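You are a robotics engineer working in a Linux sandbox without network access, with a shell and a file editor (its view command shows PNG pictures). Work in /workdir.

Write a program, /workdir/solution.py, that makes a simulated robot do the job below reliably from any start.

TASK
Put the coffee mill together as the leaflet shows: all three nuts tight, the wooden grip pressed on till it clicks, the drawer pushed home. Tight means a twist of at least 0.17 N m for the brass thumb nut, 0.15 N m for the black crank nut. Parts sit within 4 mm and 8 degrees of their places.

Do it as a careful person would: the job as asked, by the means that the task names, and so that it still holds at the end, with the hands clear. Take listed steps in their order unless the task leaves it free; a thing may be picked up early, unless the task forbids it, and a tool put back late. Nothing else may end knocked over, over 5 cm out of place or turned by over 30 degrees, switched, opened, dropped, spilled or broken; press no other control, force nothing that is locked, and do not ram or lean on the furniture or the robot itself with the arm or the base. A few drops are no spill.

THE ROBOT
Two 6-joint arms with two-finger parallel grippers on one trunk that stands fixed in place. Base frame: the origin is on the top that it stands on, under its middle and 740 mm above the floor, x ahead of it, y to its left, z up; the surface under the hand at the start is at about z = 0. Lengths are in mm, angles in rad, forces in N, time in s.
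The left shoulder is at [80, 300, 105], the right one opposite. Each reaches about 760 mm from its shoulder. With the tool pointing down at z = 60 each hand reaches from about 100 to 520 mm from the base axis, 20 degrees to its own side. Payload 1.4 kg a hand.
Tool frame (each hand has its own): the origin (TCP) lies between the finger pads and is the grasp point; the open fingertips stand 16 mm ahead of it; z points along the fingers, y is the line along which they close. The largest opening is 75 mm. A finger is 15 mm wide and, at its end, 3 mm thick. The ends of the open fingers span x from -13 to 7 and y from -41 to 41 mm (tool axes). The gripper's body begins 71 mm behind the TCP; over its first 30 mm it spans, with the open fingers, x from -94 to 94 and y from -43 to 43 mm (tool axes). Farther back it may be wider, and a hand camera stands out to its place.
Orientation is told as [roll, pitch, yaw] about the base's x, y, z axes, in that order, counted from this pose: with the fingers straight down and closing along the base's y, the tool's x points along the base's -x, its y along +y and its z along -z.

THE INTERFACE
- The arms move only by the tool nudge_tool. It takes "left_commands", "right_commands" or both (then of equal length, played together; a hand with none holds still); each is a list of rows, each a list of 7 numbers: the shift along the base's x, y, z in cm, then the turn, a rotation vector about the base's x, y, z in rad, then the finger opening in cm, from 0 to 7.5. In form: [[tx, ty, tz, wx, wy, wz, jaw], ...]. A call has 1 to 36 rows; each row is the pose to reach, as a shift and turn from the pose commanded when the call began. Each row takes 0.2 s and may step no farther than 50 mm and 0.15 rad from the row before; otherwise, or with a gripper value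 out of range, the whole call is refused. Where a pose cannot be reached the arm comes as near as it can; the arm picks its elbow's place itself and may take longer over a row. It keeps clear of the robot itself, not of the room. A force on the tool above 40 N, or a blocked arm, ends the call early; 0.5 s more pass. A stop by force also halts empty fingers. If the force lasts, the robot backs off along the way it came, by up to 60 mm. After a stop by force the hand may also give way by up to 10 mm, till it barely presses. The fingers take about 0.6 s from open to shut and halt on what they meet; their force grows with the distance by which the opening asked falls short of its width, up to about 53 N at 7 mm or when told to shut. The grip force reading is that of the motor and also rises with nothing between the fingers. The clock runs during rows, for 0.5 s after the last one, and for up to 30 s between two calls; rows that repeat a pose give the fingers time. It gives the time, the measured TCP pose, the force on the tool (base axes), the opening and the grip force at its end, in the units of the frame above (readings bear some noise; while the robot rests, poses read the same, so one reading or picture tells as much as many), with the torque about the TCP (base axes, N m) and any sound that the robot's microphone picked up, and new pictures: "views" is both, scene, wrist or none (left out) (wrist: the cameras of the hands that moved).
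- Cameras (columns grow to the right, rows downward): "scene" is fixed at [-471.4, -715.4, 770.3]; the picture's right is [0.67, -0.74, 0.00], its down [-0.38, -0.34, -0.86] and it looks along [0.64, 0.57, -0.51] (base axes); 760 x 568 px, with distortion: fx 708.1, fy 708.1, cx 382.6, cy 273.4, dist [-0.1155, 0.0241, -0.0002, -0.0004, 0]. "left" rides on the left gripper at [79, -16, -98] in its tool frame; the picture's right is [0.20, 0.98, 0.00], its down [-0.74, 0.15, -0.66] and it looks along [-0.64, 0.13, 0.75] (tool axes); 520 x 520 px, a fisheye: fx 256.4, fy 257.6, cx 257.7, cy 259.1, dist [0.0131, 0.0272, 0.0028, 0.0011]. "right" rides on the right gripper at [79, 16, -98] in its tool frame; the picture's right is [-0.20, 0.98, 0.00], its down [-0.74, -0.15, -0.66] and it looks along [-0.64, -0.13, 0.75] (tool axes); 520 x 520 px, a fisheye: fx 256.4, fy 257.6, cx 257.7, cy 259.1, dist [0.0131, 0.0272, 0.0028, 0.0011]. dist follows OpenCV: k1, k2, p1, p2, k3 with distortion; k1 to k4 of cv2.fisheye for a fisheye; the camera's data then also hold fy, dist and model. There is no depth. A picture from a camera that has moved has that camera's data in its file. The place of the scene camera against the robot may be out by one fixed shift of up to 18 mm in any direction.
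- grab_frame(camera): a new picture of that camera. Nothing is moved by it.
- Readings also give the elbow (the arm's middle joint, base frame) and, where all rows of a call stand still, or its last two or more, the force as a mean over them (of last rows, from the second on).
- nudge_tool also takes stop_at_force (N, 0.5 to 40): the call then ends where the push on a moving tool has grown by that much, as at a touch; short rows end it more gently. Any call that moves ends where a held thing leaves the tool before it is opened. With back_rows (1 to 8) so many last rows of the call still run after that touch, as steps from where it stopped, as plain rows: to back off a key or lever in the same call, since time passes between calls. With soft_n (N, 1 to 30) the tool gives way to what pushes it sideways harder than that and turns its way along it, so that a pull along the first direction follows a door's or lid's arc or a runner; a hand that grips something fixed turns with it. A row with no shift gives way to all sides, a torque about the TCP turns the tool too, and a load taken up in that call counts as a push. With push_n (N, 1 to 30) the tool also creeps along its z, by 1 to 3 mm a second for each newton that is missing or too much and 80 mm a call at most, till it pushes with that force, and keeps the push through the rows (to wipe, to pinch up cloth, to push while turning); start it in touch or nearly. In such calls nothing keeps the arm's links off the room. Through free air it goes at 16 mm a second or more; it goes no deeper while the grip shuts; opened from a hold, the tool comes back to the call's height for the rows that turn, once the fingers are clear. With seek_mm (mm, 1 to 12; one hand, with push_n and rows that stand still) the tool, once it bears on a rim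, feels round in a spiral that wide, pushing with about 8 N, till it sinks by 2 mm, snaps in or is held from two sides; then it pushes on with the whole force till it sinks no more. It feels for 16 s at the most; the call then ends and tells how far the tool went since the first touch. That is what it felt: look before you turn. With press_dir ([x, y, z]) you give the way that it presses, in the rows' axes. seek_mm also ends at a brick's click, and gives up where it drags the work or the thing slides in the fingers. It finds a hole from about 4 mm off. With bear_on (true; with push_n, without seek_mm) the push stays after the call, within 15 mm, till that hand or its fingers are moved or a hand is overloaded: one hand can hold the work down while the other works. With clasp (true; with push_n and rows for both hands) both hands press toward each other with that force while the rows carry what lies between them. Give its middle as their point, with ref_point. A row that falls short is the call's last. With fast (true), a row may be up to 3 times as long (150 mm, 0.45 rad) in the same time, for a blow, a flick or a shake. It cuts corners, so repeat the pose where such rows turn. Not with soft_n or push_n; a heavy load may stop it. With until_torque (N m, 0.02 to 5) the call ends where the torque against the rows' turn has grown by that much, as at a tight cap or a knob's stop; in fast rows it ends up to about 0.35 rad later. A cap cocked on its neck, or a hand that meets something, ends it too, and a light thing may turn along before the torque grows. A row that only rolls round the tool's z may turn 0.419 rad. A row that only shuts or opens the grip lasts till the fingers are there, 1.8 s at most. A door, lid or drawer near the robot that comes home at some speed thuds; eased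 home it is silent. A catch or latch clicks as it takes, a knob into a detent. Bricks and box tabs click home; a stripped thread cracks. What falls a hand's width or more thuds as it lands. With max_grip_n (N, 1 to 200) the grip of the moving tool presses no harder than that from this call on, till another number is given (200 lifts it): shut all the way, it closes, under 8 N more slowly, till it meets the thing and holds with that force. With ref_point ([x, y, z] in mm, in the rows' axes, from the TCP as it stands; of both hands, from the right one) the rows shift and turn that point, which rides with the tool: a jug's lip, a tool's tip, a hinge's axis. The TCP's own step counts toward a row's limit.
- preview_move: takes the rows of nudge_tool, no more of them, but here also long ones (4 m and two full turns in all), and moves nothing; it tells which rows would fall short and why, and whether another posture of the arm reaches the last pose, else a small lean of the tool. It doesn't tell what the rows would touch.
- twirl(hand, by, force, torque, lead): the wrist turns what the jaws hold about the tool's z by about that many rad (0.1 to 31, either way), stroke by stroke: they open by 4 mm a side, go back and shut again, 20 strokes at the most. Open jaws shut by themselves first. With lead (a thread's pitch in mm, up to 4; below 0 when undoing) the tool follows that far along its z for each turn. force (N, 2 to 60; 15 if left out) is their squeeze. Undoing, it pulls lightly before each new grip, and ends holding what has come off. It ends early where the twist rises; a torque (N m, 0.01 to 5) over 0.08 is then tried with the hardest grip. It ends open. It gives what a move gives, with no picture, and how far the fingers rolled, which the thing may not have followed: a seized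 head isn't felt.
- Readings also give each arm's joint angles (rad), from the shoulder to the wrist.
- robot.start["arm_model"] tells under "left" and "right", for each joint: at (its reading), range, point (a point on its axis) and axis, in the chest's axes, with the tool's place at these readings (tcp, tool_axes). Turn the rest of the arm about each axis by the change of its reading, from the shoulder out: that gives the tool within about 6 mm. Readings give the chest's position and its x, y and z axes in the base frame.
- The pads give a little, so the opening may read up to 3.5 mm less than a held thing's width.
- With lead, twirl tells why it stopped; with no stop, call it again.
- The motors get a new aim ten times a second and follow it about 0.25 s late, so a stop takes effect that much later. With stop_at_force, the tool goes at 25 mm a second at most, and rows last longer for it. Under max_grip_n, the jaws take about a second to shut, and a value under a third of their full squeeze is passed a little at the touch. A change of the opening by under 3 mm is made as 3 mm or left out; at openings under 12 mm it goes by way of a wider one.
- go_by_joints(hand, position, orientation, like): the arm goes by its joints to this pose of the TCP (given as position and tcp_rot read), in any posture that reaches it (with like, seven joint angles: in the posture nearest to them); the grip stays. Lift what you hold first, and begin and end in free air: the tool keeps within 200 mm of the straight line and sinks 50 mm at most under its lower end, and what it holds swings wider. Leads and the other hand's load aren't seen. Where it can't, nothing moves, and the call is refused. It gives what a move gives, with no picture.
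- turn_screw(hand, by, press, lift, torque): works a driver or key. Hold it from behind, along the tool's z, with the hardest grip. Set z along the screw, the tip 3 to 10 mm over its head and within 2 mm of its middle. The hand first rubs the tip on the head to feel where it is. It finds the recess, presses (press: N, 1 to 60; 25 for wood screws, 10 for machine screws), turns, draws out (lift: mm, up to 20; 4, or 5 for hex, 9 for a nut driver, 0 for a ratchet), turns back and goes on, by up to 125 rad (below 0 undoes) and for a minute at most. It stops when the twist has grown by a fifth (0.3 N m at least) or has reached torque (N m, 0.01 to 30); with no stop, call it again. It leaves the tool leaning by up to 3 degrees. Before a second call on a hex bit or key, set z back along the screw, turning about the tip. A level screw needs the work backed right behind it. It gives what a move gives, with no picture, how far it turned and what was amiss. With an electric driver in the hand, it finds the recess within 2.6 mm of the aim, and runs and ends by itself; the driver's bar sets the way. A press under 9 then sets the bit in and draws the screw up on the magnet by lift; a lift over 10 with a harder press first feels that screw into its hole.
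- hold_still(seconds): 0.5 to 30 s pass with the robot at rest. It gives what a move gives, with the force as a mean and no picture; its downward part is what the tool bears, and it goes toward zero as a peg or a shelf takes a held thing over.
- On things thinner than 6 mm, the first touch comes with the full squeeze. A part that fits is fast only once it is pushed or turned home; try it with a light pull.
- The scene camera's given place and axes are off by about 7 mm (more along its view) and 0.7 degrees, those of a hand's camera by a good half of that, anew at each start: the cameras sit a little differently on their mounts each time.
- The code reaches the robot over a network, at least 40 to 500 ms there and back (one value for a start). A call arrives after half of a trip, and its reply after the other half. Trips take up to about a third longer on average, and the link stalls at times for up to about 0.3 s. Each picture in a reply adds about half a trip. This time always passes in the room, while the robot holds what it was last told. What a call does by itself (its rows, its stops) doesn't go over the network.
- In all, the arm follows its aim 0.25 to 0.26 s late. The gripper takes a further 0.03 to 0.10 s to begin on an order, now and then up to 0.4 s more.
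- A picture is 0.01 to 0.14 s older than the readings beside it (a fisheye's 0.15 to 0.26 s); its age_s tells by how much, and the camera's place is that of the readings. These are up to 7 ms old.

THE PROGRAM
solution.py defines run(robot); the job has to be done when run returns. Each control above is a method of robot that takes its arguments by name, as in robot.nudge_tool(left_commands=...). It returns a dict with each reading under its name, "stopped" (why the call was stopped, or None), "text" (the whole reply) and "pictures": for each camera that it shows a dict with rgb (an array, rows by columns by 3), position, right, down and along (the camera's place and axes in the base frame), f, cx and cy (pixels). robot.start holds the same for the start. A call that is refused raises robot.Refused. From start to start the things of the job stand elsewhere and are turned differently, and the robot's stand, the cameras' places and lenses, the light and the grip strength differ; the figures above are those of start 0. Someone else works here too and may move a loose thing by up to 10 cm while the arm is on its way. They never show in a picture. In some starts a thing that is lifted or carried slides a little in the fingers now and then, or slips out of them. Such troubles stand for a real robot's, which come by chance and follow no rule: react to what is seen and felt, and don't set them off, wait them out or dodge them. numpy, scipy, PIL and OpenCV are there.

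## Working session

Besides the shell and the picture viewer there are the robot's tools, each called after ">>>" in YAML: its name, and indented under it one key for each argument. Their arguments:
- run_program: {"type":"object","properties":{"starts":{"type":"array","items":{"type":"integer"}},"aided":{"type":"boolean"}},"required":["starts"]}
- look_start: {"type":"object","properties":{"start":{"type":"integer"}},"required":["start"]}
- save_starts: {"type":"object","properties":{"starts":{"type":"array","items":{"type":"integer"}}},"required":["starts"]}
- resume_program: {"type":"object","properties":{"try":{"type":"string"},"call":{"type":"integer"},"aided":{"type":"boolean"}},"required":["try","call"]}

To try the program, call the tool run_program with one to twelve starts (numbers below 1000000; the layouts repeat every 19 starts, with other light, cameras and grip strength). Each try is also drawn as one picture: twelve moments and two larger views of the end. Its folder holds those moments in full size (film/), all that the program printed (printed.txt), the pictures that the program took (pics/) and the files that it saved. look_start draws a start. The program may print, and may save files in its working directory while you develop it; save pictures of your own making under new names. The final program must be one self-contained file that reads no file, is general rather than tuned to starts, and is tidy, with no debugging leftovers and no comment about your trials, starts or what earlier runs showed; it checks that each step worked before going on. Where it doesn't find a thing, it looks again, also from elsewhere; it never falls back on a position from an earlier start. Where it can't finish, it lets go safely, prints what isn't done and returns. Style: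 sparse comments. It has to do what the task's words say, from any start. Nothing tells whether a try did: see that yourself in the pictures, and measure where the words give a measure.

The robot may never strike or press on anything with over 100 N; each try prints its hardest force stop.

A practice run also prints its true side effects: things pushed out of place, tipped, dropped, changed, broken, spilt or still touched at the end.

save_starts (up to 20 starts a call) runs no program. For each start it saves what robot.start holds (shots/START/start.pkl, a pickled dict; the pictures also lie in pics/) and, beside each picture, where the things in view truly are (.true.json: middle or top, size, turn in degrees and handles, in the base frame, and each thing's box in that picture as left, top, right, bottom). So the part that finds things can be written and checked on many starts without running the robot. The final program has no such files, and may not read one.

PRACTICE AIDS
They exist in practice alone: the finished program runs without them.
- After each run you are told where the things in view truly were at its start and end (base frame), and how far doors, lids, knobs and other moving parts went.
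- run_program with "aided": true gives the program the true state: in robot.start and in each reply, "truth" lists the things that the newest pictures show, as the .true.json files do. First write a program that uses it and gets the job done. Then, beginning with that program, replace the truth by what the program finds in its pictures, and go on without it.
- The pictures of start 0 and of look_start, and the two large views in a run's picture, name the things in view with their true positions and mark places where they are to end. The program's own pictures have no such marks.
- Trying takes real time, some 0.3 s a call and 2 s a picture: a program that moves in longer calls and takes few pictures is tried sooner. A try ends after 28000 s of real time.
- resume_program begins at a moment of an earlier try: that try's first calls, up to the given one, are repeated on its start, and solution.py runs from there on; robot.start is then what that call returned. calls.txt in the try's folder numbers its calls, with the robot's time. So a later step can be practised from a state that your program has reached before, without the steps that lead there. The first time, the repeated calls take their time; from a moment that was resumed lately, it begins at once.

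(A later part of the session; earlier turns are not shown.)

```bash
cd /workdir/dev; cat survey.py
```

```text
# Heading from the shoulder, distance, height, tilt, lean and roll of the right hand; the left one mirrors them.
SURVEY = [(0, 290, 200, 14, 0, 0), (-12, 170, 195, 12, 0, 0), (15, 210, 195, 10, -6, -75), (22, 330, 195, 18, -8, -60),
          (38, 400, 190, 24, 0, 0), (48, 330, 205, 38, 12, 20), (58, 240, 200, 12, 0, 0), (45, 260, 195, 10, 8, 70),
          (12, 300, 195, 14, 10, 65)]
UNKNOWN = [block(-300, 900, -900, 900, -50, 0), block(100, 420, -200, 520, 0, 125), block(480, 900, -300, 420, 0, 270)]
HAND_PLAY = vec(2, 2, 1.5, 0.007, 0.007, 0.007)
MILL_PLAY = vec(3, 3, 0.02)
HELD_PLAY = vec(0.7, 0.3, 0.5, 0.012, 0.012, 0.015)
SLIP_PLAY = vec(1.5, 0.4, 1.0, 0.015, 0.04, 0.02)
CROSS_PLAY = vec(2.5, 0.4, 2.5, 0.012, 0.03, 0.015, 0.5, 0.5, 0.5)
PADS = vec(0, 0, 6)
PIVOTS = dict(spindle=(0, 0, 0), crank=(0, 0, 6))
WOBBLE = dict(spindle=vec(0.2, 0.2, 0.3, 0.02, 0.02, 0.1), hopper=vec(0.5, 0.5, 0.3, 0.004, 0.004, 0.008),
              crank=vec(0.5, 0.5, 0.3, 0.025, 0.025, 0.04))
Sight = namedtuple('Sight', 'view score')
Guess = namedtuple('Guess', 'merit score pose')
LOOSE = 'hopper drawer cover dish spindle ring crank washer nut1 nut2 cap bush grip'.split()


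def survey_pose(side, heading, distance, height, tilt, lean, roll):
    s = 1 if side == 'right' else -1
    heading, tilt, lean, roll = np.radians([s * heading, tilt, s * lean, s * roll])
    return pose(rz(heading) @ ry(-tilt) @ rx(lean) @ DOWN @ rz(-roll),
                shoulder(side) * [1, 1, 0] + rz(heading) @ vec(distance, 0, height))


def parked(side):
    return vec(0.75 if side == 'left' else -0.75, -0.25, 1.55, 1.2, 0, 0)


def middle(name, T):
    return apply(T, SHAPES[kind(name)].middle)


def finger_poses(tool, gap):
    return [tool @ np.diag([1, side, 1, 1]) @ pose(p=(0, gap / 2, 0)) for side in (1, -1)]


def finger_screens(arm, view):
    return [(FINGER, inv(view.C) @ T) for T in finger_poses(arm.tool, arm.gap)]


def best_of(guesses):
    return max(guesses, key=lambda guess: guess[0])


def pitches(name):
    return np.array([0, -1, 1, -2, 2]) * min(4 / SHAPES[kind(name)].radius, 0.17)


def long_slides(arm):
    reach = min(0.6 * SHAPES[kind(arm.held)].radius + 4, 28)
    return [np.r_[way * far, 0, 0, 0] for way in (-arm.tool[2, :3], UP) for far in np.arange(6, reach, 3)]


def oddness(A, B):
    """What a fit has to gain for a held part to count as moved from A to B."""
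    angle = apart(A, B)[1]
    return 0.004 * np.linalg.norm(apply(B @ inv(A), PADS) - PADS) + 0.2 * angle + 0.1 * (1 - np.exp(-(angle / 0.07) ** 2))


def slipped(arm, view):
    """The hold that the hand took, or another one if a slide in the fingers fits the picture clearly better."""
    shape, down, part = SHAPES[kind(arm.held)], -arm.tool[2, :3], inv(arm.anchor)

    def tried(start, play=SLIP_PLAY):
        T = moved(part, start, PADS)
        f = fit([(view, shape)], lambda x: [inv(arm.mount) @ moved(T, x, PADS)], play, reaches=(5, 3, 2))
        T = moved(T, f.x, PADS)
        return Guess(f.score[0] - oddness(part, T), f.score, T)

    kept = tried(np.zeros(6), HELD_PLAY)
    starts = [np.r_[slide * down, 0, turn, 0] for slide in (0, 4, -4, 8) for turn in pitches(arm.held)]
    best = best_of(map(tried, starts + long_slides(arm) * int(kept.score[0] < 0.36)))
    #D note('slipped', kept.merit, best.merit, best.score, change(part, best.pose))
    return inv(best.pose) if best.merit > kept.merit + 0.07 and best.score[0] > 0.31 else arm.anchor


def two_view_hold(arm, view):
    """The hold that best fits both the hand's own last picture and one from the side; None if that shows too little."""
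    shape, part, outer = SHAPES[kind(arm.held)], inv(arm.grasp), inv(view.C) @ arm.tool
    ray = unit(apply(part, shape.middle) - arm.mount[:3, 3])

    def tried(start, slid=False):
        def poses(x):
            U = moved(T, x, PADS)
            return [outer @ shifted(U, np.cross(ray, x[6:])), inv(arm.mount) @ U]

        T = moved(part, start, PADS)
        f = fit([(view, shape), (arm.seen, shape)], poses, CROSS_PLAY, reaches=(6, 3, 2))
        U = moved(T, f.x, PADS)
        depth = ray @ (apply(U, shape.middle) - apply(T if slid else part, shape.middle))
        merit = (f.score - 0.25) @ [min(f.seen[0] / 60, 1), 0.6] - oddness(part, U) - 0.003 * depth ** 2
        return Guess(merit, f.score * (f.seen > 20), U)

    best = best_of(tried(np.r_[ray * by, 0, turn, 0]) for by in (0, -3.5, 3.5) for turn in pitches(arm.held))
    if best.score.max() < 0.36:
        best = best_of([best, *(tried(start, True) for start in long_slides(arm))])
    #D note('   cross', best.score, change(part, best.pose), change(part, best.pose)[:3] @ ray)
    return inv(best.pose) if best.score[0] > 0.3 else None


def best_guess(views, name, guesses, play):
    """The merit and the pose of the guess from which a part fits the views best."""
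    def tried(T):
        f = fit([(view, SHAPES[name]) for view in views], lambda x: [inv(view.C) @ moved(T, x) for view in views], play, reaches=(6, 3, 2))
        return (f.score - 0.2) @ f.seen ** 0.5, moved(T, f.x)

    found = [tried(T) for T in guesses]
    #D note('guesses', name, np.array(sorted(f[0] for f in found)[::-1][:6]))
    return best_of(found)


class Lookout:
    """Both arms, and what their cameras find."""

    def __init__(self, robot):
        self.robot, self.readings = robot, dict(robot.start)
        self.arms = [Arm(robot, side, self.readings) for side in ('right', 'left')]
        self.world, self.sweeps = None, 0
        for arm in self.arms:
            other = self.other(arm)
            arm.neighbours = Obstacles(BASES + other.bulk(parked(other.side), 75))

    def other(self, arm):
        return self.arms[arm is self.arms[0]]

    def scene(self, *without):
        return self.world.fixed() + self.world.bulk(*without) if self.world else UNKNOWN

    def obstacles(self, arm, *without):
        other = self.other(arm)
        return Obstacles(self.scene(arm.held, *without) + other.bulk(other.q, other.gap))

    def airspace(self, arm):
        """The obstacles for travel, which keeps above low things wherever they may have been put."""
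        return Obstacles(self.obstacles(arm).items + [block(-400, 1000, -900, 900, -60, 28)])

    def park(self, arm):
        if np.abs(arm.q - parked(arm.side)).max() > 0.1:
            arm.travel(parked(arm.side), self.airspace(arm))

    def use(self, arm):
        self.park(self.other(arm))
        return arm

    def nearest(self, point):
        return min(self.arms, key=lambda arm: np.linalg.norm(point - shoulder(arm.side)))

    def sweep(self, arm):
        self.use(arm)
        views, aside = [], (0, 9, -8)[self.sweeps // 2 % 3]
        self.sweeps += 1
        for k, (heading, *place) in enumerate(SURVEY):
            arm.jaw = (75, 50, 30)[k % 3]
            q = arm.solve(survey_pose(arm.side, heading + aside, *place))
            if margin(q) > 0 and arm.route(q, self.obstacles(arm)):
                arm.travel(q, self.obstacles(arm), look=True)
                views.append(arm.snap())
        return views

    def survey(self):
        views, first = [], {arm: [] for arm in self.arms}
        if not self.sweeps:
            first = {arm: [arm.view()] for arm in self.arms}
            for arm in self.arms:
                arm.play([vec(-10, 0, 12, 0, 0, 0), vec(-20, 0, 40, 0, -0.12, 0), vec(-30, 0, 70, 0, -0.24, 0)])
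        for arm in self.arms:
            seen = first[arm] + self.sweep(arm)
            fit_mount(arm, seen[:7])
            views += map(arm.prepare, seen)
        marks = [(SHAPES['board'], T) for T in rough_calibration(views, self.arms)]
        world = World(calibrate(views, self.arms, marks, (8, 5, 3, 2))[0])
        mills = search('body', views, world, *world.region())
        if not mills:
            raise Trouble('the mill was not found')
        marks = [(SHAPES['board'], T) for T in world.boards] + [(SHAPES['body'], mills[0].pose)]
        *boards, mill = calibrate(views, self.arms, marks, (10, 8, 5, 3, 2, 2))[0]
        world = World(boards)
        world.put_mill(face_studs(flat(*mill[:2, 3], heading_of(mill)), best_views(views, middle('body', mill), 14)))
        world.bases = [placed([item], arm.base)[0] for item, arm in zip(BASES, self.arms)]
        for view in views:
            view.screens = [(SHAPES['body'], inv(view.C) @ world.things['body'])]
        world.things['leaflet'] = find_leaflet(views, world).pose
        for least in (0.33, 0.2):
            for name in (name for name in LOOSE if name not in world.things):
                found = search(kind(name), views, world, *world.region(), world.holders(name))
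                #D note(name, found and (found[0].edge, middle(name, found[0].pose), np.degrees(tilt_of(found[0].pose))))
                if found and found[0].edge > least:
                    world.set_down(name, found[0].pose)
        self.world = world
        self.face_drawer(views)
        world.home = world.things['body']

    def face_drawer(self, views):
        """Settles on which of its two possible sides the mill has the drawer's opening."""
        ways = [self.world.things['body'] @ pose(rz(turn)) for turn in (0, np.pi)]
        for attempt in range(5):
            votes = [(shows_opening(T, view), k) for k, T in enumerate(ways) for view in views]
            votes = [k if seen else 1 - k for seen, k in votes if seen is not None]
            if votes:
                return self.world.put_mill(ways[int(np.mean(votes) > 0.5)])
            T = min(ways, key=lambda T: -T[0, 1])
            point = apply(T, (0, -75, 22))
            arm = self.nearest(point) if attempt % 2 == 0 else self.other(self.nearest(point))
            views = [self.look_at(arm, point, views[-1:], lambda eye: 12 * max(0.55 - facing(T, eye), 0)).view]
        raise Trouble("the drawer's opening was not found")

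    def look_at(self, arm, point, before=(), rate=lambda eye: 0, far=165, **free):
        """Observes a point from a place unlike those of the views before."""
        def cost(option):
            alike = [unit(option[2] - point) @ unit(view.C[:3, 3] - point) for view in before]
            return option[0] + rate(option[2]) + 12 * max([a - 0.8 for a in alike] + [0])

        for arm in (arm, self.other(arm)):
            obstacles = self.airspace(self.use(arm))
            for _, q, _ in sorted(look_poses(arm, point, obstacles, far), key=cost)[:6]:
                arm.jaw = arm.jaw if arm.held else 75
                if arm.route(q, obstacles):
                    arm.travel(q, obstacles, look=True)
                    return self.observe(arm, **free)
        raise Trouble('no hand can look there')

    def observe(self, arm, boards=True, search=False, **free):
        """Takes a picture and fits to it the hand's place, the mill's, the held part's, and those of the free things.

        Each free thing comes with how far it may have moved."""
        world, before = self.world, arm.drift
        arm.drift = np.eye(4)
        view, tool, other = arm.picture(), arm.tool, self.other(arm)
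        view.screens = finger_screens(other, view)
        if search:
            arm.anchor = slipped(arm, view)
        if 'crank' in world.fitted:
            world.turn_crank(0, 0.5)
        loose_fits = [name for name in WOBBLE if name in world.fitted and (name == 'crank' or 'cover' not in world.fitted) and name not in free]
        free = {name: np.diag(play) if play.ndim == 1 else play for name, play in {**{n: WOBBLE[n] for n in loose_fits}, **free}.items()}
        mill, part, hand = world.things['body'], inv(arm.anchor), tool[:3, 3]
        seats = {name: seat for name, seat in dict(world.fitted, body=np.eye(4)).items() if world.shows(name)}
        loose = {name: world.things[name] for name in free if name not in seats}
        marks = [*zip(('board1', 'board2'), world.boards), ('cup', shifted(world.cup, -BOARD * UP))] * boards
        names = [*seats, *loose, *(name for name, _ in marks), *[arm.held] * bool(arm.held)]
        slots = {name: slice(16 + 6 * k, 22 + 6 * k) for k, name in enumerate(free)}

        def own(name, T, x):
            pivot = PIVOTS.get(name, SHAPES[kind(name)].middle)
            return moved(T, free[name] @ x[slots[name]], apply(T, pivot)) if name in free else T

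        def state(x):
            base = moved(mill, (*x[6:8], 0, 0, 0, x[8]))
            things = {name: own(name, T, x) for name, T in [*((name, base @ seat) for name, seat in seats.items()), *loose.items()]}
            if 'grip' in seats:
                things['grip'] = own('grip', things['crank'] @ inv(seats['crank']) @ seats['grip'], x)
            return moved(np.eye(4), x, hand), things, moved(part, x[9:15], PADS)

        def poses(x):
            drift, things, in_hand = state(x)
            inward, held = inv(drift @ view.C), inv(arm.mount) @ in_hand
            held[:3, 3] *= 1 + x[15]
            return [inward @ T for T in [*things.values(), *(T for _, T in marks)]] + [held] * bool(arm.held)

        size = 0.25 / SHAPES[kind(arm.held)].radius if arm.held else 1
        prior = np.r_[HAND_PLAY, MILL_PLAY * (0.01 if other.held else 1), HELD_PLAY, size, np.ones(6 * len(free))]
        start = np.r_[change(tool, before @ tool) * 0.7, np.zeros(len(prior) - 6)]
        items, body = [(view, SHAPES[kind(name)]) for name in names], names.index('body')

        def rating(f):
            return np.average(f.score[:len(seats)], weights=f.seen[:len(seats)] ** 0.5 + 1e-6)

        def body_score(f):
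            return f.score[body] if f.seen[body] > 100 else rating(f)

        found = fit(items, poses, prior, start, (9, 6, 4, 2, 2))
        for far, enough in ((8, 0.4), (15, 0.27)):
            if body_score(found) < enough and found.seen[:len(seats)].sum() > 100 and not boards:
                starts = [np.r_[view.C[:3, :3] @ rz(a)[:, 0] * far, start[3:]] for a in np.arange(far - 1) * 2 * np.pi / (far - 1)]
                others = [fit(items, poses, prior * np.r_[2, 2, 2, np.ones(len(prior) - 3)], x, (9, 6, 4, 2, 2)) for x in starts]
                #D note('   restart', body_score(found), np.array([body_score(f) for f in others]))
                found = max([found, *others], key=lambda f: rating(f) + 0.03 * (f is found))
        arm.drift, things, in_hand = state(found.x)
        arm.grasp, arm.seen, view.C = inv(in_hand), view, arm.drift @ view.C
        world.update({name: T for name, T in things.items() if name == 'crank' or name not in loose_fits})
        view.screens = [(SHAPES[name], inv(view.C) @ things[name]) for name in ('body', 'hopper') if name in seats]
        view.screens.append((SHAPES['cup'], inv(view.C) @ shifted(world.cup, -BOARD * UP)))
        score = {name: value if seen > 15 else None for name, value, seen in zip(names, found.score, found.seen)}
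        score['body'] = body_score(found) if found.seen[:len(seats)].sum() > 15 else None
        score.update({name: score[name] + allowance(name, [view], things[name]) for name in loose if score[name]})
        #D note('obs', found.x[:6], 'mill', found.x[6:9], *([arm.held, found.x[9:15], found.x[15] * 100] if arm.held else []), *[(n, free[n] @ found.x[k]) for n, k in slots.items()], ' '.join('%s:%d' % (n[:3], v * 100) for n, v in score.items() if v is not None))
        #D last = arm.held or (list(free) or [0])[-1]
        #D last and show(view, {**{n: world.things[n] for n in [*seats, *loose] if n != last}, last: arm.part if arm.held else world.things[last]}, 'obs')
        return Sight(view, score)

    def watch(self, arm, poses, point):
        """Has the other hand look at a point from the side, clear of the arm at these poses. Returns whether it can."""
        helper, own, joints = self.other(arm), unit(point - apply(poses[-1], arm.mount[:3, 3])), map(arm.solve, poses)
        space = self.airspace(helper)
        obstacles = Obstacles(space.items + [item for q in joints if q is not None for item in arm.bulk(q, arm.gap + 10)])
        corners = apply(poses[-1] @ inv(arm.grasp), load_balls(kind(arm.held))[:, :3])
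        fingers = [inv(T) for T in finger_poses(poses[-1], arm.gap)]

        def cost(option):
            ray = unit(point - option[2])
            hidden = np.any([FINGER.hides(apply(T, corners), apply(T, option[2])) for T in fingers], 0).mean()
            return option[0] + 8 * (own @ ray) ** 2 + 6 * ray[2] ** 2 + 5 * hidden ** 2

        helper.jaw = 75
        for _, q, _ in sorted(look_poses(helper, point, obstacles, 175, (20, 35, 50, 65), (10, 25, 39)), key=cost)[:5]:
            if helper.route(q, space):
                try:
                    helper.travel(q, space, look=True)
                except Trouble:
                    break
                #D note('watch', helper.side, apply(helper.tool, helper.mount[:3, 3]) - point, own)
                return True
        self.park(helper)
        return False

    def cross_check(self, arm):
        """Has the other hand's camera measure what the camera that rides with the held part cannot."""
        name = arm.held
        self.world.things[name] = arm.part
        view, score = self.observe(self.other(arm), False, **{name: vec(2, 2, 2, 0.02, 0.02, 0.02)})
        del self.world.things[name]
        view.screens += finger_screens(arm, view)
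        grasp = two_view_hold(arm, view) if (score['body'] or 0) > 0.33 else None
        if grasp is not None:
            arm.grasp = arm.anchor = grasp

    def locate_mill(self, sure=0.3):
        """Makes sure that the mill is where it was, and finds it again if it is not."""
        world, views, was = self.world, [], self.world.things['body']
        centre = middle('body', was)
        near = self.nearest(centre)
        for arm in (near, self.other(near), near):
            sight = self.look_at(arm, centre + 30 * UP, views, far=260)
            if (sight.score['body'] or 0) > sure:
                return
            sight.view.screens = []
            views.append(sight.view)
        found = search('body', views, World(world.boards), centre - 160, centre + 160)
        if not found or found[0].edge < 0.3:
            raise Trouble('the mill was not found')
        T = found[0].pose
        world.put_mill(flat(*T[:2, 3], heading_of(was) + wrap(heading_of(T) - heading_of(was), np.pi / 2)))

    def look_for(self, name, T, views):
        """Looks closely for a loose thing near T, then round about, till it is clear how it lies. Returns whether it is there."""
        world, sort, hints, votes, reach = self.world, kind(name), [T], Counter(), 45

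        def steep(eye):
            return 10 * max(unit(eye - centre)[2] - 0.78, 0) * (len(LOOKS[sort][1]) > 1)

        for least in (0.37, 0.36, 0.34):
            centre = middle(name, hints[0])
            views.append(self.look_at(self.nearest(centre), centre, views, steep).view)
            found = search(sort, views[-1:], world.without(name), centre - reach, centre + reach, hints, 5)
            #D found and show(views[-1], {name: found[0].pose}, 'locate')
            if not found or found[0].edge < least:
                #D note('locate', name, 'NOT SEEN', found[:1] and found[0].edge)
                reach = 45 if votes else 130
                continue
            there = middle(name, found[0].pose)
            ways = {rest_of(sort, f.pose): f for f in found[::-1] if np.linalg.norm(middle(name, f.pose) - there) < 20}
            votes.update({way: max(f.merit, 0) for way, f in ways.items()})
            first, *others = sorted(ways, key=votes.get, reverse=True)
            #D note('locate', name, [(way, ways[way].edge, ways[way].merit, votes[way]) for way in (first, *others)], [t[:4] for t in truth(self, TRUE[sort])])
            hints, reach = [ways[way].pose for way in (first, *others)], 45
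            world.set_down(name, hints[0])
            if all(votes[first] > 1.35 * votes[way] for way in others):
                break
        return bool(votes)

    def locate(self, name):
        """Looks for a loose thing where it was, then all over the table."""
        world, views = self.world, []
        if name in world.perched or name in world.things and self.look_for(name, world.things[name], views):
            return world.things[name]
        for arm in self.arms:
            views += map(arm.prepare, self.sweep(arm))
        tried = []
        for found in search(kind(name), views, world.without(name), *world.region(), world.holders(name)):
            if len(tried) < 3 and all(apart(found.pose, T)[0] > 60 for T in tried):
                tried.append(found.pose)
                if self.look_for(name, found.pose, []):
                    return world.things[name]
        raise Trouble(f'the {LABELS[kind(name)]} was not found')
```

```bash
cd /workdir/dev; cat job.py
```

```text
PITCH = 1.0
MILL_GYRATION = 60.0
LET_GO_EARLY = ('bush', 'washer', 'grip', 'drawer')
SEATED = vec(0.7, 0.7, 4, 0.05, 0.05, 0.05)
ASIDE = [np.zeros(3)] * 3 + [rz(2.4 * k)[:, 0] * (0.6 + 0.11 * k) for k in range(15)]
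DRAWER_ASIDE = [(0, 0.8), (0, -0.6), (0, 2), (1.6, 0.5), (-1.6, 0.5), (0, -2), (3, 0), (-3, 0)]


class Job(Handler):
    watched = False
    clicked = False
    doubts = 0

    def park(self, arm):
        self.watched = False
        super().park(arm)

    def seat(self, name):
        T = pose(p=UP * SEATS[kind(name)].height)
        if name == 'grip':
            return self.world.things['crank'] @ shifted(T, (CRANK_ARM, 0, 0))
        if name == 'drawer':
            T = shifted(T, (0, -58.2, 0))
        if name == 'hopper':
            T = T @ pose(rz(np.pi / 4))
        if kind(name) == 'nut':
            T = shifted(T, STUDS[int(name[3]) - 1])
        return self.world.things['body'] @ T

    def axes(self, name):
        """Two directions across a part's way onto its seat, and the one in which its height is counted."""
        return self.world.things['body'][:3, :3] @ rx(np.pi / 2) if name == 'drawer' else np.eye(3)

    def play(self, name):
        return {name: np.kron(np.eye(2), self.axes(name)) * SEATED}

    def offset(self, arm):
        """Where the held part is, counted from its seat."""
        return (arm.part[:3, 3] - self.seat(arm.held)[:3, 3]) @ self.axes(arm.held)

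    def height(self, arm):
        return self.offset(arm)[2]

    def has_way(self, name, way):
        others = Obstacles(self.scene(name, 'body')[1:])
        return all(others.clearance(carry(shifted(self.seat(name), way * share), load_balls(name))) > 0 for share in (0.5, 0.75, 1))

    def planner(self, name, turns=(0,), extra=lambda arm, T, grasp, obstacles: 0):
        """A function that plans the carry of a part from a start to its seat."""
        sort, (_, way, _, short) = kind(name), SEATS[kind(name)]
        lowest, out = short * (name in LET_GO_EARLY), self.axes(name)[:, 2]

        def plan(start, arms=self.arms, choices=grasps(sort)):
            obstacles = Obstacles(self.scene(name))
            goals = [shifted(self.seat(name) @ pose(rz(turn)), out * lowest) for turn in turns]
            if name == 'drawer' and not self.has_way(name, out * (way + 12)):
                return None

            def cost(arm, T, grasp):
                place = place_cost(arm, T, grasp.width, obstacles, out * (way + 14 - lowest))
                return place and total([place, extra(arm, T, grasp, obstacles)])

            return plan_carry(arms, sort, start, choices, lambda g: [T for goal in goals for T in spun(sort, goal, g.pose)], cost, obstacles)

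        return plan

    def bring(self, name, **choice):
        """Fetches a part to just above its seat. Returns the arm, and the hand's pose for each height above it."""
        _, way, _, short = SEATS[kind(name)]
        lowest, out = short * (name in LET_GO_EARLY), self.axes(name)[:, 2]
        plan = self.fetch(name, self.planner(name, **choice))
        arm, spin = plan.arm, pose(rz(heading_of(inv(self.seat(name)) @ plan.place @ inv(plan.grasp.pose))))

        def aim(height):
            level = pose(arm.anchor[:3, :3], arm.anchor[:3, :3] @ arm.grasp[:3, :3].T @ arm.grasp[:3, 3])
            return shifted(self.seat(name) @ spin @ (arm.grasp if LOOKS[kind(name)][2] else level), out * height)

        score = self.go_to_mill(arm, shifted(aim(way + 14), 25 * UP * (name == 'drawer')))
        point = self.seat(name)[:3, 3] + UP * (25 if name == 'drawer' else way + 6)
        self.watched = name != 'washer' and self.watch(arm, [arm.tool, aim(way / 2), aim(lowest)], point)
        if self.watched:
            self.cross_check(arm)
        self.check_hold(arm, score)
        return arm, aim

    def check_hold(self, arm, score):
        """Gives up a hold, twice in a step at most, if the part is not seen to sit in the fingers as it should."""
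        if (score[arm.held] or 1) < 0.28 and self.doubts < 2:
            score = self.observe(arm, False, True).score
            if (score[arm.held] or 1) < 0.28:
                self.doubts += 1
                raise Trouble(f'the {LABELS[kind(arm.held)]} sits badly in the fingers')

    def measure(self, arm, search=False, check=False):
        anchor = arm.anchor
        score = self.observe(arm, False, search).score
        if self.watched and (check or arm.anchor is not anchor):
            self.cross_check(arm)
        self.check_hold(arm, score)
        #D note('   at', self.offset(arm), np.degrees(tilt_of(arm.part)), arm.get('contact_force'), [t[:4] for t in truth(self, TRUE[kind(arm.held)]) if t[0][2] > 60 or arm.held == 'drawer'])
        return self.offset(arm)

    def sink(self, arm, gate, floor):
        """Lowers the held part for as long as it follows, in short steps near the gate."""
        height = self.height(arm)
        while height > floor + 1:
            step = min(height - floor, 3.5 if height > gate - 4.5 else 12)
            stop = arm.slide(shifted(arm.tool, -step * UP), 2, push=TOUCH, stop_at_force=13)
            before, height = height, self.height(arm)
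            #D note('   sink', before, height, stop and 'STOP')
            if stop or before - height < 0.36 * step:
                break

    def pass_gate(self, arm, aim, gate):
        """Lowers the held part past a height at which it may be held up, trying again a little to the side if it is."""
        sort, off, bias, entered = kind(arm.held), self.offset(arm), np.zeros(3), False
        _, way, gates, end = SEATS[sort]
        last, thread, blocked = gate == gates[-1], sort in ('nut', 'cap'), 0
        floor = end - 0.7 if last else gate - 5.5
        proof = (gate - end) / 2 if gate - end < 5 else min(0.62 * (gate - end), 4.5 if last else 3.2)
        lean = np.zeros(3) if last else self.world.things['spindle'][:3, 2] * [1, 1, 0]
        centre = lean * (gate + 66) * (1 if np.linalg.norm(lean) > 0.03 else 0.3)
        for misses, aside in enumerate(centre + ASIDE):
            through = gate - max(proof - 0.15 * misses * (end == 0), 1.2)
            if off[2] < through and (not last or np.hypot(*off[:2]) < (6 if sort in LET_GO_EARLY else 3.5)):
                return
            if gate == gates[0] and off[2] < way and np.hypot(*(off - aside)[:2]) > 12:
                arm.line(shifted(arm.tool, (way + 8 - off[2]) * UP), 5)
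                arm.line(shifted(aim(way + 8), aside), 5, look=True)
                off = self.measure(arm, True, True)
            if off[2] > gate + 11:
                arm.slide(shifted(aim(gate + 5), aside), 4, look=True, push=TOUCH, stop_at_force=13)
                off = self.measure(arm)
                if off[2] > gate + 11:
                    arm.line(shifted(arm.tool, 4 * UP), 4, look=True)
                    off, blocked = self.measure(arm, True, True), blocked + 1
                    if blocked > 4:
                        break
                    continue
            entered = through <= off[2] < gate - 1.3 and not entered
            if entered:
                aside, via, goal = centre, [], max(off[2] - 3.5, floor)
            else:
                high, goal = max(off[2], gate + 3), gate - 2.5 - min(0.3 * misses, SHAPES[sort].radius / 20, 2)
                via = [shifted(arm.tool, (high - off[2]) * UP), *(shifted(aim(height), aside - bias) for height in (high, gate + 2))]
            arm.slide(shifted(aim(goal), aside - bias), 2, via, push=TOUCH, stop_at_force=13)
            #D note('   push on' if entered else '   peck', gate, (aside - bias)[:2], self.offset(arm), arm.reply['stopped'] and 'STOP')
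            if self.height(arm) < (off[2] - 1.2 if entered else gate - 0.5):
                self.sink(arm, gate, floor)
            off = self.offset(arm)
            if last or off[2] >= through:
                off = self.measure(arm, off[2] >= through, thread or misses % 3 == 2)
                #D off[2] < through or note('   HELD UP')
            error = (off - aside) * [1, 1, 0]
            bias = np.clip(bias + 0.5 * error * (np.linalg.norm(error) > 2), -2.5, 2.5)
        raise Trouble(f'the {LABELS[sort]} does not go down')

    def insert(self, arm, aim):
        for gate in SEATS[kind(arm.held)].gates:
            self.pass_gate(arm, aim, gate)

    def mark(self, name, T, height=0.0):
        """Notes that a part sits at a height above its seat, turned like T."""
        seat = self.seat(name)
        self.world.mark_fitted(name, shifted(seat @ pose(rz(heading_of(inv(seat) @ T))), self.axes(name)[:, 2] * height))

    def let_go(self, arm, height=0.0):
        name, T = arm.held, arm.part
        arm.release(4)
        self.leave(arm, name, T, height)

    def leave(self, arm, name, T, height=0.0):
        """Lifts the open hand off a part, and checks that the part sits at that height."""
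        self.mark(name, T, height)
        arm.line(shifted(arm.tool, UP * 30), 7, look=True)
        if not self.is_on(name, height, self.observe(arm, False, **self.play(name))):
            raise Trouble(f'the {LABELS[kind(name)]} does not sit in its place')

    def is_on(self, name, height=0.0, sight=None):
        """Whether a part that was let go on its seat is seen there, from one side or another. If not, it counts as loose."""
        world, views, near = self.world, [], self.nearest(self.seat(name)[:3, 3])
        if name not in world.fitted:
            return False
        for arm in (near, near, self.other(near)):
            sight = sight or self.look_at(arm, middle(name, world.things[name]), views, **self.play(name))
            T = world.things[name]
            off = change(self.seat(name), T)[:3] @ self.axes(name) - height * UP
            #D note('check', name, sight.score[name], off, np.degrees(tilt_of(T)), [t[:4] for t in truth(self, TRUE[kind(name)]) if t[0][2] > 60 or name == 'drawer'])
            self.mark(name, T, height)
            seen = (sight.score[name] or 0) > 0.28 and (name != 'washer' or colour_fit(name, [sight.view], T) > 0.15)
            if seen and np.hypot(*off[:2]) < 3 and abs(off[2]) < 3.5 and tilt_of(T) < 0.13:
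                return True
            views.append(sight.view)
            sight = None
        del world.fitted[name]
        guesses = [shifted(world.things[name], (up - height) * UP) for up in range(0, SEATS[kind(name)].way + 3, 3)]
        merit, T = best_guess(views, kind(name), guesses, [1.5, 1.5, 1.5, 0.06, 0.06, 0.06])
        if merit > 5:
            world.things[name] = T
            world.perched.add(name)
        return False

    def find_spindle(self):
        """Looks from two sides how the spindle leans."""
        self.mark('spindle', self.world.things['spindle'])
        seat, views = self.world.things['spindle'], []
        top, near = apply(seat, (0, 0, 80)), self.nearest(seat[:3, 3])

        def alike(eye):
            return sum(8 * (unit((eye - top)[:2]) @ unit((view.C[:3, 3] - top)[:2])) ** 2 for view in views)

        for arm in (near, self.other(near)):
            views.append(self.look_at(arm, top, rate=alike).view)
        leans = (0.045,) if 'hopper' in self.world.fitted else (0.05, 0.1)
        guesses = [seat] + [seat @ pose(rot(rz(way * np.pi / 5)[:, 0] * lean)) for lean in leans for way in range(10)]
        self.world.mark_fitted('spindle', best_guess(views, 'spindle', guesses, [0.4, 0.4, 0.5, 0.02, 0.02, 0.3])[1])
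        #D note('spindle top', self.world.things['spindle'][:2, 2] * 110, [t[:4] for t in truth(self, 'burr spindle') + truth(self, 'mill body')]); show(views[-1], {'spindle': self.world.things['spindle']}, 'find')

    def put_on(self, name):
        if not self.is_on(name):
            if name in ('hopper', 'bush'):
                self.find_spindle()
            arm, aim = self.bring(name)
            self.insert(arm, aim)
            if name == 'bush':
                self.mark('spindle', self.world.things['spindle'])
            self.let_go(arm)

    def start_nut(self, name):
        """Sets a nut on its thread and gives it a first turn."""
        short = SEATS[kind(name)].short

        def stroke(arm, T, grasp, obstacles):
            angle = abs(grasp.tilt) <= 50 and span(arm, shifted(T, short * UP), self.seat(name)[:3, 3], grasp.width, obstacles, -2.4)
            return 5 / angle if angle > 0.95 else None

        arm, aim = self.bring(name, extra=stroke)
        self.insert(arm, aim)
        self.use(arm)
        centre = self.seat(name)[:3, 3]
        angle = span(arm, aim(short), centre, arm.gap, self.obstacles(arm), -2.4)
        arm.swing(centre, -angle, 0.5, push=-2 * UP, until_torque=0.2)
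        #D note('   first stroke', angle, arm.reply['stopped'], arm.part[:3, 3] - centre, arm.get('contact_force'))
        self.let_go(arm, short)

    def tighten(self, name, torque, plan):
        """Screws a nut down stroke by stroke, till two firm strokes in a row have met the torque."""
        arm, width, stroke, world = plan.arm, plan.grasp.width, plan.cost, self.world
        hold = inv(self.seat(name)) @ plan.place
        arm.jaw = opened(width)
        self.go_to_mill(arm, shifted(plan.place, 35 * UP), **{name: SEATED})
        height = np.clip(world.things[name][2, 3] - self.seat(name)[2, 3], 0, 7)
        arm.line(shifted(self.seat(name) @ hold, (height + 10) * UP), look=True)
        self.observe(arm, False, **{name: SEATED * 0.5})
        centre, start, firm, met = self.seat(name)[:3, 3], self.seat(name) @ hold, False, 0

        def pull():
            across = unit(arm.tool[:3, 1] * [1, 1, 0])
            return across * (across @ ((arm.tool @ inv(plan.grasp.pose))[:3, 3] - centre))

        #D note('tighten', name, arm.side, stroke, plan.grasp.tilt, height)
        arm.line(shifted(start, height * UP), 4)
        for _ in range(int(56 / stroke) + 8):
            arm.settle(shifted(start, height * UP), 2.0, 1)
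            arm.set_jaw(0, 60 if firm else 15)
            if abs(arm.gap - width) > 4:
                raise Trouble(f'the fingers missed the {LABELS[kind(name)]}')
            aside = pull()
            if firm:
                stop = arm.swing(centre + aside, -min(stroke, 1.1), step=0.028, until_torque=torque)
            else:
                stop = arm.swing(centre + aside, -stroke, stroke / 2 / np.pi * PITCH + 0.6, until_torque=0.14)
            aside = 0.4 * (aside + pull()) * (not stop)
            centre, start = centre + aside, shifted(start, aside)
            angle = wrap(heading_of(start @ inv(arm.tool)) - stroke / 2) + stroke / 2
            #D note('   turn', _, firm, stop and stop[:60], angle, (arm.tool @ inv(plan.grasp.pose))[:3, 3] - centre, arm.get('contact_force'), arm.get('torque')[2], arm.gap, (centre - self.seat(name)[:3, 3])[:2])
            arm.set_jaw(opened(width))
            met = met + 1 if firm and stop and 'torque' in stop else 0
            if met == 2:
                return self.leave(arm, name, self.seat(name))
            #D if stop: arm.snap(); note('   true', [t[:4] for t in truth(self, TRUE[kind(name)]) + truth(self, 'mill crank') if t[0][2] > 60])
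< truncated lines 282-399 >
...e))

            poses = [backed(crank @ pose(hand_frame(yaw, tilt), point), 11) for yaw in np.arange(18) * np.pi / 9 for tilt in (0.3, 0.55, 0.8, 1.05)]
            _, best = cheapest([(arm, T) for arm in self.arms for T in poses], cost)
            if best is None:
                break
            arm, T = best
            hold, turn = inv(crank) @ T, np.sign(angle) * span(arm, T, centre, width, obstacles, angle)
            self.use(arm).jaw = width + 20
            self.go_to_mill(arm, shifted(T, 40 * UP))
            arm.line(world.things['crank'] @ hold, 5)
            arm.set_jaw(0, 12)
            start = arm.tool
            arm.swing(self.seat('crank')[:3, 3], turn, step=0.07, stop_at_force=20)
            world.turn_crank(heading_of(arm.tool @ inv(start)))
            arm.set_jaw(width + 14)
            arm.line(shifted(arm.tool, 40 * UP), 7, look=True)
            self.observe(arm, False)
        raise Trouble('the crank could not be turned')

    def point_crank(self):
        self.find_crank()
        self.turn_crank(heading_of(self.world.things['body']))

    def press_on_grip(self):
        """Drops the grip onto the crank's pin, takes it from above and presses till it clicks."""
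        self.find_crank()
        if not self.is_on('grip', 1):
            self.clicked = False
            arm, aim = self.bring('grip')
            self.insert(arm, aim)
            self.let_go(arm, 2)
            #D checkpoint(self, 'gripon')
        if self.clicked:
            return
        seat, obstacles = self.seat('grip'), Obstacles(self.scene('grip'))

        def cost(option):
            arm, grasp, T = option
            place = place_cost(arm, T, opened(grasp.width), obstacles, 45 * UP)
            return place and place + 10 * np.sum(give(arm.side, arm.solve(T), -100 * UP) ** 2)

        _, best = cheapest([(arm, grasp, T) for arm in self.arms for grasp in grasps('grip', range(5, 45, 5), (4,))
                            for T in spun('grip', seat, grasp.pose)], cost)
        if best is None:
            self.point_crank()
            raise Trouble('no hand can press the grip')
        arm, grasp, T = best
        self.use(arm).jaw = opened(grasp.width)
        self.go_to_mill(arm, shifted(T, 45 * UP))
        arm.line(shifted(self.seat('grip') @ inv(seat) @ T, 3 * UP), 5)
        arm.sounds.clear()
        arm.set_jaw(0, 60)
        start = arm.q
        for force in (6, 11, 15, 18, 22, 26, 30):
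            arm.follow([start] * 3, push=-force * UP)
            #D note('press', force, change(arm.real(start), arm.tool), arm.get('contact_force'), arm.sounds[-1], arm.gap)
            if any('snap' in sound or 'click' in sound for sound in arm.sounds):
                self.clicked = True
                arm.release(7)
                return self.leave(arm, 'grip', seat)
        raise Trouble('the grip did not click')

    def start_drawer(self):
        """Rests the drawer's back on the ledge of the opening, and slides it half way in."""
        _, gate, _, short = SEATS['drawer']
        arm, aim = self.bring('drawer')

        def at(out, aside, up):
            return shifted(aim(out), self.axes('drawer') @ vec(aside, up, 0))

        for aside, up in DRAWER_ASIDE:
            for out, hover in ((9, 6), (6, 3), (4.5, 1.5), (3.5, 0.8), (3, 0.4), (2.5, 0)):
                arm.line(at(gate + out, aside, up + hover), 4, look=True)
                self.measure(arm, check=out == 4.5)
                back = apply(inv(self.seat('drawer')) @ arm.part, (0, gate, 0))
                #D note('   back', back)
                if hover < 2 and abs(back[0] - aside) < 0.7:
                    break
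            for out in (gate - 11, gate - 27, short):
                arm.slide(at(out, aside * (out > gate - 12), up), 3, look=True, push=TOUCH, stop_at_force=13)
                if self.measure(arm)[2] > out + 8:
                    #D note('   HELD UP')
                    break
            if self.height(arm) < short + 14:
                self.mark('drawer', arm.part, self.height(arm))
                arm.release(4)
                return arm.line(shifted(arm.tool, UP * 35), 7)
            arm.line(shifted(arm.tool, self.axes('drawer')[:, 2] * (gate + 6 - self.height(arm))), 4)
        raise Trouble('the drawer does not go into its opening')

    def find_drawer(self):
        """Looks how far the drawer stands out of the mill. If it is not seen there, it counts as loose."""
        world, views, mill = self.world, [], self.world.things['body']
        point = apply(mill, (0, -80, 35))
        near = self.nearest(point)
        world.fitted.pop('drawer', None)
        for arm in (near, self.other(near), near):
            views.append(self.look_at(arm, point, views, lambda eye: 12 * abs(facing(mill, eye) - 0.45)).view)
            seat, out = self.seat('drawer'), self.axes('drawer')[:, 2]
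            merit, T = best_guess(views[-1:], 'drawer', [shifted(seat, out * far) for far in range(0, 80, 4)], [1.5, 1.5, 1.5, 0.04, 0.04, 0.02])
            #D note('   drawer', merit, change(seat, T)[:3] @ self.axes('drawer'), [t[:4] for t in truth(self, 'drawer') + truth(self, 'body')]); show(views[-1], {'body': world.things['body'], 'drawer': T}, 'find')
            if merit > 1.5:
                if change(seat, T)[:3] @ out < 10:
                    guesses = [shifted(seat, out * far) for far in range(0, 10, 3)]
                    knob = best_guess(views[-1:], 'knob', guesses, np.r_[1 + np.abs(out), 0.01, 0.01, 0.01])
                    #D note('   knob', knob[0], change(seat, knob[1])[:3] @ self.axes('drawer'))
                    T = knob[1] if knob[0] > 1 else T
                far = max(change(seat, T)[:3] @ out, 0)
                self.mark('drawer', T, far)
                return far
        raise Trouble('the drawer was not seen in the mill')

    def plan_push(self, points, out, far, obstacles, pushed):
        """The best hand, and its pose with the fingertips on one of the points of an upright face at the end of a push."""
        balls, pushed = hand_balls(0) - [2.5, 0, 12, 0], Obstacles(placed(pushed, pose(p=-2 * out)))

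        def touching(R, point):
            P = balls[:, :3] @ R.T
            depth = (balls[:, 3] - P @ out)[P[:, 2] < 26 + balls[:, 3] / 2].max()
            return pose(R, point - R @ vec(2.5, 0, 12) + out * depth)

        def cost(option):
            arm, T = option
            if margin(arm.solve(T)) > 0 and pushed.clearance(carry(T, hand_balls(0))) > 0:
                stages = ((0, 0), (far / 2, 0), (far + 14, 0), (far + 14, 35))
                return total([2 + 2 * T[:3, 2] @ out, *(strain(arm, shifted(T, out * by + UP * up), [0], obstacles, 3) for by, up in stages)])

        frames = [rz(np.arctan2(out[1], out[0]) + yaw) @ ry(-tilt) @ rx(lean) @ DOWN for yaw in np.arange(24) * np.pi / 12
                  for tilt in (0, 0.3, 0.5, 0.7, 0.9) for lean in np.linspace(-0.6, 0.6, 7)]
        poses = [touching(R, point) for R in frames for point in points if R[:, 2] @ out < 0.1]
        return cheapest([(arm, T) for arm in self.arms for T in poses], cost)[1]

    def push(self, arm, T, out, far, forces):
        """Comes down in front of something that stands far out, and pushes it till the hand is at T. Returns what is left."""
        #D note('push', arm.side, np.degrees(np.arccos(-T[2, 2])), T[:3, 2] @ out, far)
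        self.use(arm).jaw = 0
        self.go_to_mill(arm, shifted(T, (far + 14) * out + 35 * UP))
        arm.line(shifted(T, (far + 14) * out), 7)
        for force in forces:
            arm.slide(T, 3, push=-force * out, stop_at_force=force + 13)
            left = np.clip(change(T, arm.tool)[:3] @ out, 0, far)
            #D note('   pushed', force, change(T, arm.tool), arm.get('contact_force'), arm.sounds[-1], arm.reply['stopped'])
            if left < 2:
                break
        arm.line(shifted(arm.tool, 12 * out), 5)
        arm.line(shifted(arm.tool, 35 * UP))
        return left

    def push_drawer(self, far, force):
        """Pushes the drawer in with shut fingertips beside its knob, part of the way first if no hand has room for more."""
        out = self.axes('drawer')[:, 2]
        for left in (0, far / 2):
            goal = shifted(self.seat('drawer'), left * out)
            best = self.plan_push(apply(goal, [(x, -6, 23) for x in (-25, 25)]), out, far - left, Obstacles(self.scene('drawer')),
                                  placed(BULK['drawer'] + [block(-13, 13, -27, -7, 9, 35)], goal))
            if best:
                return self.mark('drawer', goal, left + self.push(*best, out, far - left, [force]))
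        raise Trouble("no hand can reach the drawer's front")

    def drawer_has_room(self, T, slack):
        """Whether the drawer could be brought to the mill if that stood at T, or a little off it."""
        world, mill = self.world, self.world.things['body']

        def works(way):
            world.put_mill(T @ pose(p=slack * vec(*way, 0)))
            found = self.planner('drawer')(None)
            world.put_mill(mill)
            return found

        return all(map(works, ((0, -1), (1, 0), (-1, 0), (0, 0))))

    def make_room(self):
        """Pushes the mill a little way, or round a little, so that the drawer has a way into it. Returns whether it did."""
        world, mill = self.world, self.world.things['body']
        fixed, obstacles = Obstacles(world.fixed()[1:]), Obstacles(self.scene('body'))
        for far, slack in ((14, 4), (21, 4), (29, 4), (38, 4), (12, 0), (20, 0), (28, 0), (38, 0)):
            for face in (mill @ pose(rz(k * np.pi / 2)) for k in range(4)):
                for aside in (0, -42, 42)[int(face[:3, 1] @ mill[:3, 1] > 0.5):]:
                    share = far / (MILL_GYRATION ** 2 + aside ** 2)
                    step = np.r_[face[:3, 1] * share * MILL_GYRATION ** 2, 0, 0, share * aside]
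                    T = moved(mill, step)
                    goal, (off, angle) = T @ inv(mill) @ face, apart(T, world.home)
                    if off > 40 or angle > 0.4 or fixed.clearance(carry(T, load_balls('body'))) < 2:
                        continue
                    best = self.drawer_has_room(moved(mill, 0.85 * step), slack) and self.plan_push(
                        [apply(goal, (aside, -57.2, 32))], -goal[:3, 1], far, obstacles, placed(BULK['body'], T))
                    if best:
                        #D note('make room', far, aside, step)
                        left = self.push(*best, -goal[:3, 1], far, range(6, 22, 2))
                        world.put_mill(moved(mill, step * (1 - left / far)))
                        self.back_off(best[0])
                        self.locate_mill(0.45)
                        return True
        return False

    def close_drawer(self):
        if 'drawer' not in self.world.fitted:
            for slack in (2.5, 2, 1):
                if self.drawer_has_room(self.world.things['body'], slack) or not self.make_room():
                    break
            self.start_drawer()
            #D checkpoint(self, 'drawerin')
        far = self.find_drawer()
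        for force in (3.5, 4.5, 5.5, 6.5):
            self.push_drawer(far, force)
            before, far = far, self.find_drawer()
            if far < 1.5 or far < 5.5 and before - far < 1 and force > 5:
                return
        raise Trouble('the drawer does not go home')

    def back_off(self, arm):
        """Takes the hand, and what it holds, straight out of where it was working."""
        if arm.held:
            far, axes = SEATS[kind(arm.held)].way + 14 - self.height(arm), self.axes(arm.held)
            if 0 < far < 125 and np.hypot(*(change(self.seat(arm.held), arm.part)[:3] @ axes)[:2]) < 15:
                arm.slide(shifted(arm.tool, far * axes[:, 2]), 5, stop_at_force=20)
        elif arm.jaw < 1:
            arm.release(7)
        obstacles = self.obstacles(arm)
        if arm.clearance(arm.q, obstacles) < 12:
            ways = [arm.solve(shifted(backed(arm.tool, back), up * UP)) for back, up in ((0, 35), (20, 20), (35, 0), (0, 15))]
            ways = [q for q in ways if margin(q) > 0]
            if ways:
                arm.slide(arm.real(max(ways, key=lambda q: min(arm.clearance(q, obstacles), 12))), 6, stop_at_force=20)

    def withdraw(self):
        """Leaves both hands empty and out of the way."""
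        for arm in self.arms:
            try:
                self.back_off(arm)
            except Trouble:
                pass
            for name, T in arm.lost.items():
                self.world.things[name] = shifted(T, (self.world.support(T[:3, 3]) - T[2, 3]) * UP)
            arm.lost.clear()
        for arm in self.arms:
            if arm.held:
                self.lay_aside(arm)
        for arm in self.arms:
            self.park(arm)

    def attempt(self, *steps, tries=8):
        """Runs a step, starting it afresh after a trouble. Returns the last trouble if it never works."""
        self.doubts = 0
        for again in range(tries):
            for arm in self.arms * (again % 4 == 0):
                arm.barred, arm.caution = [], 0
            try:
                if again:
                    self.withdraw()
                    if self.world:
                        self.locate_mill()
                return steps[0](*steps[1:]) and None
            except Exception as error:
                trouble = error
                #D if not isinstance(error, Trouble) or len(_troubles) > 6: raise
                #D note('TROUBLE', error if isinstance(error, Trouble) else traceback.format_exc()); checkpoint(self, 'trouble'); _troubles.append('%d %s' % (_calls[0], str(error)[:60]))
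        return trouble


def run(robot):
    job = Job(robot)
    #D job = resumed(job)
    steps = [('finding the parts', job.survey),
             *((LABELS[name], job.put_on, name) for name in ('ring', 'spindle', 'hopper')),
             ('first thumb nut', job.screw_on_nut, 'nut1'), ('second thumb nut', job.screw_on_nut, 'nut2'),
             *((LABELS[name], job.put_on, name) for name in ('bush', 'cover')),
             ('crank', job.put_on_crank), ('washer', job.put_on, 'washer'), ('crank nut', job.screw_on_cap),
             ('wooden grip', job.press_on_grip), ('pointing the crank', job.point_crank), ('drawer', job.close_drawer)]
    for k, (label, *step) in enumerate(steps):
        #D if k < getattr(job, 'step', 0): continue
        #D job.step = k; note('=====', k, label); checkpoint(job, 'step%d' % k)
        trouble = job.attempt(*step)
        if trouble and k < len(steps) - 3:
            print(f'Stopped because {trouble}. Not done:', ', '.join(step[0] for step in steps[k:]))
            break
        if trouble:
            print(f'Not done, because {trouble}:', label)
    try:
        job.withdraw()
    except Trouble as trouble:
        print('The hands could not be cleared away:', trouble)
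```

```bash
cd /workdir/dev; OBS=1 ./lg 048_start161 220 640 665; ls ../runs/048_start161/pics | sed -n '/^06[4-6]/p;/^6[4-6]/p' | head -40; cat t48.py; cat rp.py
```

```text
[640] pushed 12 [-0.2 6.39 -6.08][ 2.8 -0.4 -0.3] [-3.40 18 2.90] None
[641] pushed 14 [-0.18 2.32 -2.48][ 1.1 -0.5 -0.2] [1.40 13 -2.90] None
[642] pushed 16 [-0.33 -1.79 -0.14][-0.5 0.1 -0.6] [0 13.50 -2.80] None
[647] obs [-3.86 3.61 -1.47][ 0.1 0. -0.2] mill [-0.09 0.97 0.02] (crank [-0.06 -0.28 0.09][-0. 0.1 -0. ]) hop:56 nut:52 cov:56 cra:47 cap:33 gri:56 bod:59 boa:82 boa:90
[647] make room 29 42 [ 0.32 19.46 0. ][ 0. 0. 13.]
[647] push right 34.38 -0.49 29
[649] obs [-0.95 0.01 -2.81][-0.8 -0.1 0. ] mill [ 2.15 -0.03 0. ] (crank [-0.06 -0.26 -0.6 ][-0.5 -0.3 0. ]) hop:53 nut:45 nut:38 cov:44 cra:59 cap:26 bod:61
[649] at mill 0.62
[651] pushed 6 [ 8.56 16.77 0.95][ 4.8 -2.4 0.5] [-0.40 -5.20 0.30] None
[657] obs [-2.2 2.73 -0.98][-0.1 -0.5 -0.1] mill [-1.28 -2.37 -0. ] (crank [ 0.32 0.34 -0.01][-0.2 0.3 0.4]) hop:8 nut:12 cov:8 cra:16 cap:4 gri:5 bod:11 boa:60 boa:92
[659] obs [-1.16 -3.25 -1.67][0.3 0.2 0.6] mill [-1.94 -2.03 -0.01] (crank [-0.53 0.56 0.08][-3.6 -1.4 0.6]) hop:9 nut:10 cov:6 cra:7 cap:6 gri:12 bod:6 boa:92 boa:61 cup:48
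[661] obs [ 1.59 2.47 -2.9 ][-0.4 0.2 0. ] mill [ 4.14 -13.52 -0.14] (crank [ 0.68 0.1 -0.03][ 1.3 -0.9 0.6]) hop:52 nut:10 nut:16 cov:52 cra:25 cap:51 gri:21 bod:19 boa:54 boa:79
[661] TROUBLE the mill was not found
[661] ---- checkpoint trouble
[663] obs [-1.46 2.73 -0.96][-0.2 -0.3 -0.1] mill [-1.15 -1.45 -0.08] (crank [-0.65 -0.41 -0.01][-0.1 0.2 -1.6]) hop:56 nut:52 cov:51 cra:47 cap:29 gri:59 bod:59 boa:82 boa:91
[663] make room 29 42 [ 0.3 19.46 0. ][ 0. 0. 13.]
[663] push right 34.38 -0.49 29
[665] obs [-0.86 0.32 -2.95][-0.9 -0.1 0. ] mill [ 1.93 -0.73 -0. ] (crank [ 0.04 -0.42 -0.86][-0.6 -0.5 0.1]) hop:56 nut:48 nut:43 cov:44 cra:62 cap:38 gri:65 bod:61
[665] at mill 0.61
065_right.json
065_right.png
641_right.json
641_right.png
643_right.json
643_right.png
644_left.json
644_left.png
645_right.json
645_right.png
647_right.json
647_right.png
649_right.json
649_right.png
654_right.json
654_right.png
655_left.json
655_left.png
658_right.json
658_right.png
660_left.json
660_left.png
669_left.json
669_left.png
"""full overlay of a run's fit: t48 RUN call.."""
from rp import *
run='../runs/'+sys.argv[1]; ims=[]
for call in map(int,sys.argv[2:]):
    job=load_job([f for f in sorted(glob.glob(run+'/state_*.pkl')) if int(f.split('state_')[1][:4])<=call][-1])
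    v=view_at(job,run,call); w=job.world
    ims.append(draw(v,[(SHAPES[kind(n)],T) for n,T in v.things.items()]+[(SHAPES['board'],T) for T in w.boards],size=1000,gamma=0.7)[280:])
cv2.imwrite('/tmp/a.png',np.vstack([np.hstack(ims[k:k+2]) for k in range(0,len(ims),2)]))
"""replays of a run folder's pictures"""
from off import *
import re,ast
def shots(run,upto=10**9):
    """[(call, side, readings)] for every wrist picture; call 0 is the start"""
    files=sorted(f for f in glob.glob(run+'/pics/*.json') if 'true' not in f and 'scene' not in f); files.sort(key=lambda f:int(os.path.basename(f).split('_')[0]))
    calls=[(int(l.split()[0]),l.split()[2],float(re.search(r'\] ([\d.]+) (None|stopped|[a-z])',l.split("'views'")[1])[1])) for l in open(run+'/trace.txt') if "'views': 'wrist'" in l]
    calls=[(0,'left',75.),(0,'right',75.)]+calls
    Q={m[0]:m[4] for m in pickle.load(open(run+'/moves.pkl','rb'))}; mount={}; out=[]
    for (c,side,gap),f in zip(calls,files):
        assert side in f,(c,side,f)
        if c in Q and side not in mount: mount[side]=inv(forward(side,Q[c]))@camera_pose(json.load(open(f)))
    for (c,side,gap),f in zip(calls,files):
        if c>upto: break
        out.append((c,side,Lazy(f,side,gap,mount[side])))
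    return out
class Lazy:
    def __init__(s,*a): s.a=a
    def __call__(s):
        f,side,gap,mount=s.a; d=json.load(open(f)); d['rgb']=cv2.imread(f[:-5]+'.png')[...,::-1]; T=camera_pose(d)@inv(mount)
        U,_,V=np.linalg.svd(T[:3,:3]); R=U@V
        return {'pictures':{side:d},side+'_position':T[:3,3],side+'_tcp_rot':Rotation.from_matrix(R@DOWN).as_euler('xyz'),side+'_finger_gap':gap}
def start_job(run,upto=23):
    S=shots(run,upto); a,b=S[0][2](),S[1][2](); start={**a,**b,'pictures':{**a['pictures'],**b['pictures']}}
    job=Job(Fake(start)); job.views=[]
    def sweep(arm):
        out=[]
        for c,side,r in S:
            if side==arm.side and c<=22: job.readings.update(r()); out.append(arm.view())
        job.views+=out; return out
    job.sweep=sweep; job.sweeps=1; job.face_drawer=lambda v:0
    return job
def view_at(job,run,call,tag='obs'):
    """the picture of a call with the camera pose that the run fitted"""
    c,side,r=[s for s in shots(run,call)][-1]; arm=job.arms[side=='left']; job.readings.update(r())
    _,q,gap,C,mount,things,held=pickle.load(open(f'{run}/o{call:04d}_{tag}.pkl','rb'))
    v=arm.view(); v.C=C; v.mask_hand(mount,gap); v.balance(arm.table); v.things=things; arm.mount=mount
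    arm.drift=np.eye(4); arm.drift=C@inv(mount)@inv(arm.tool)
    return v
```

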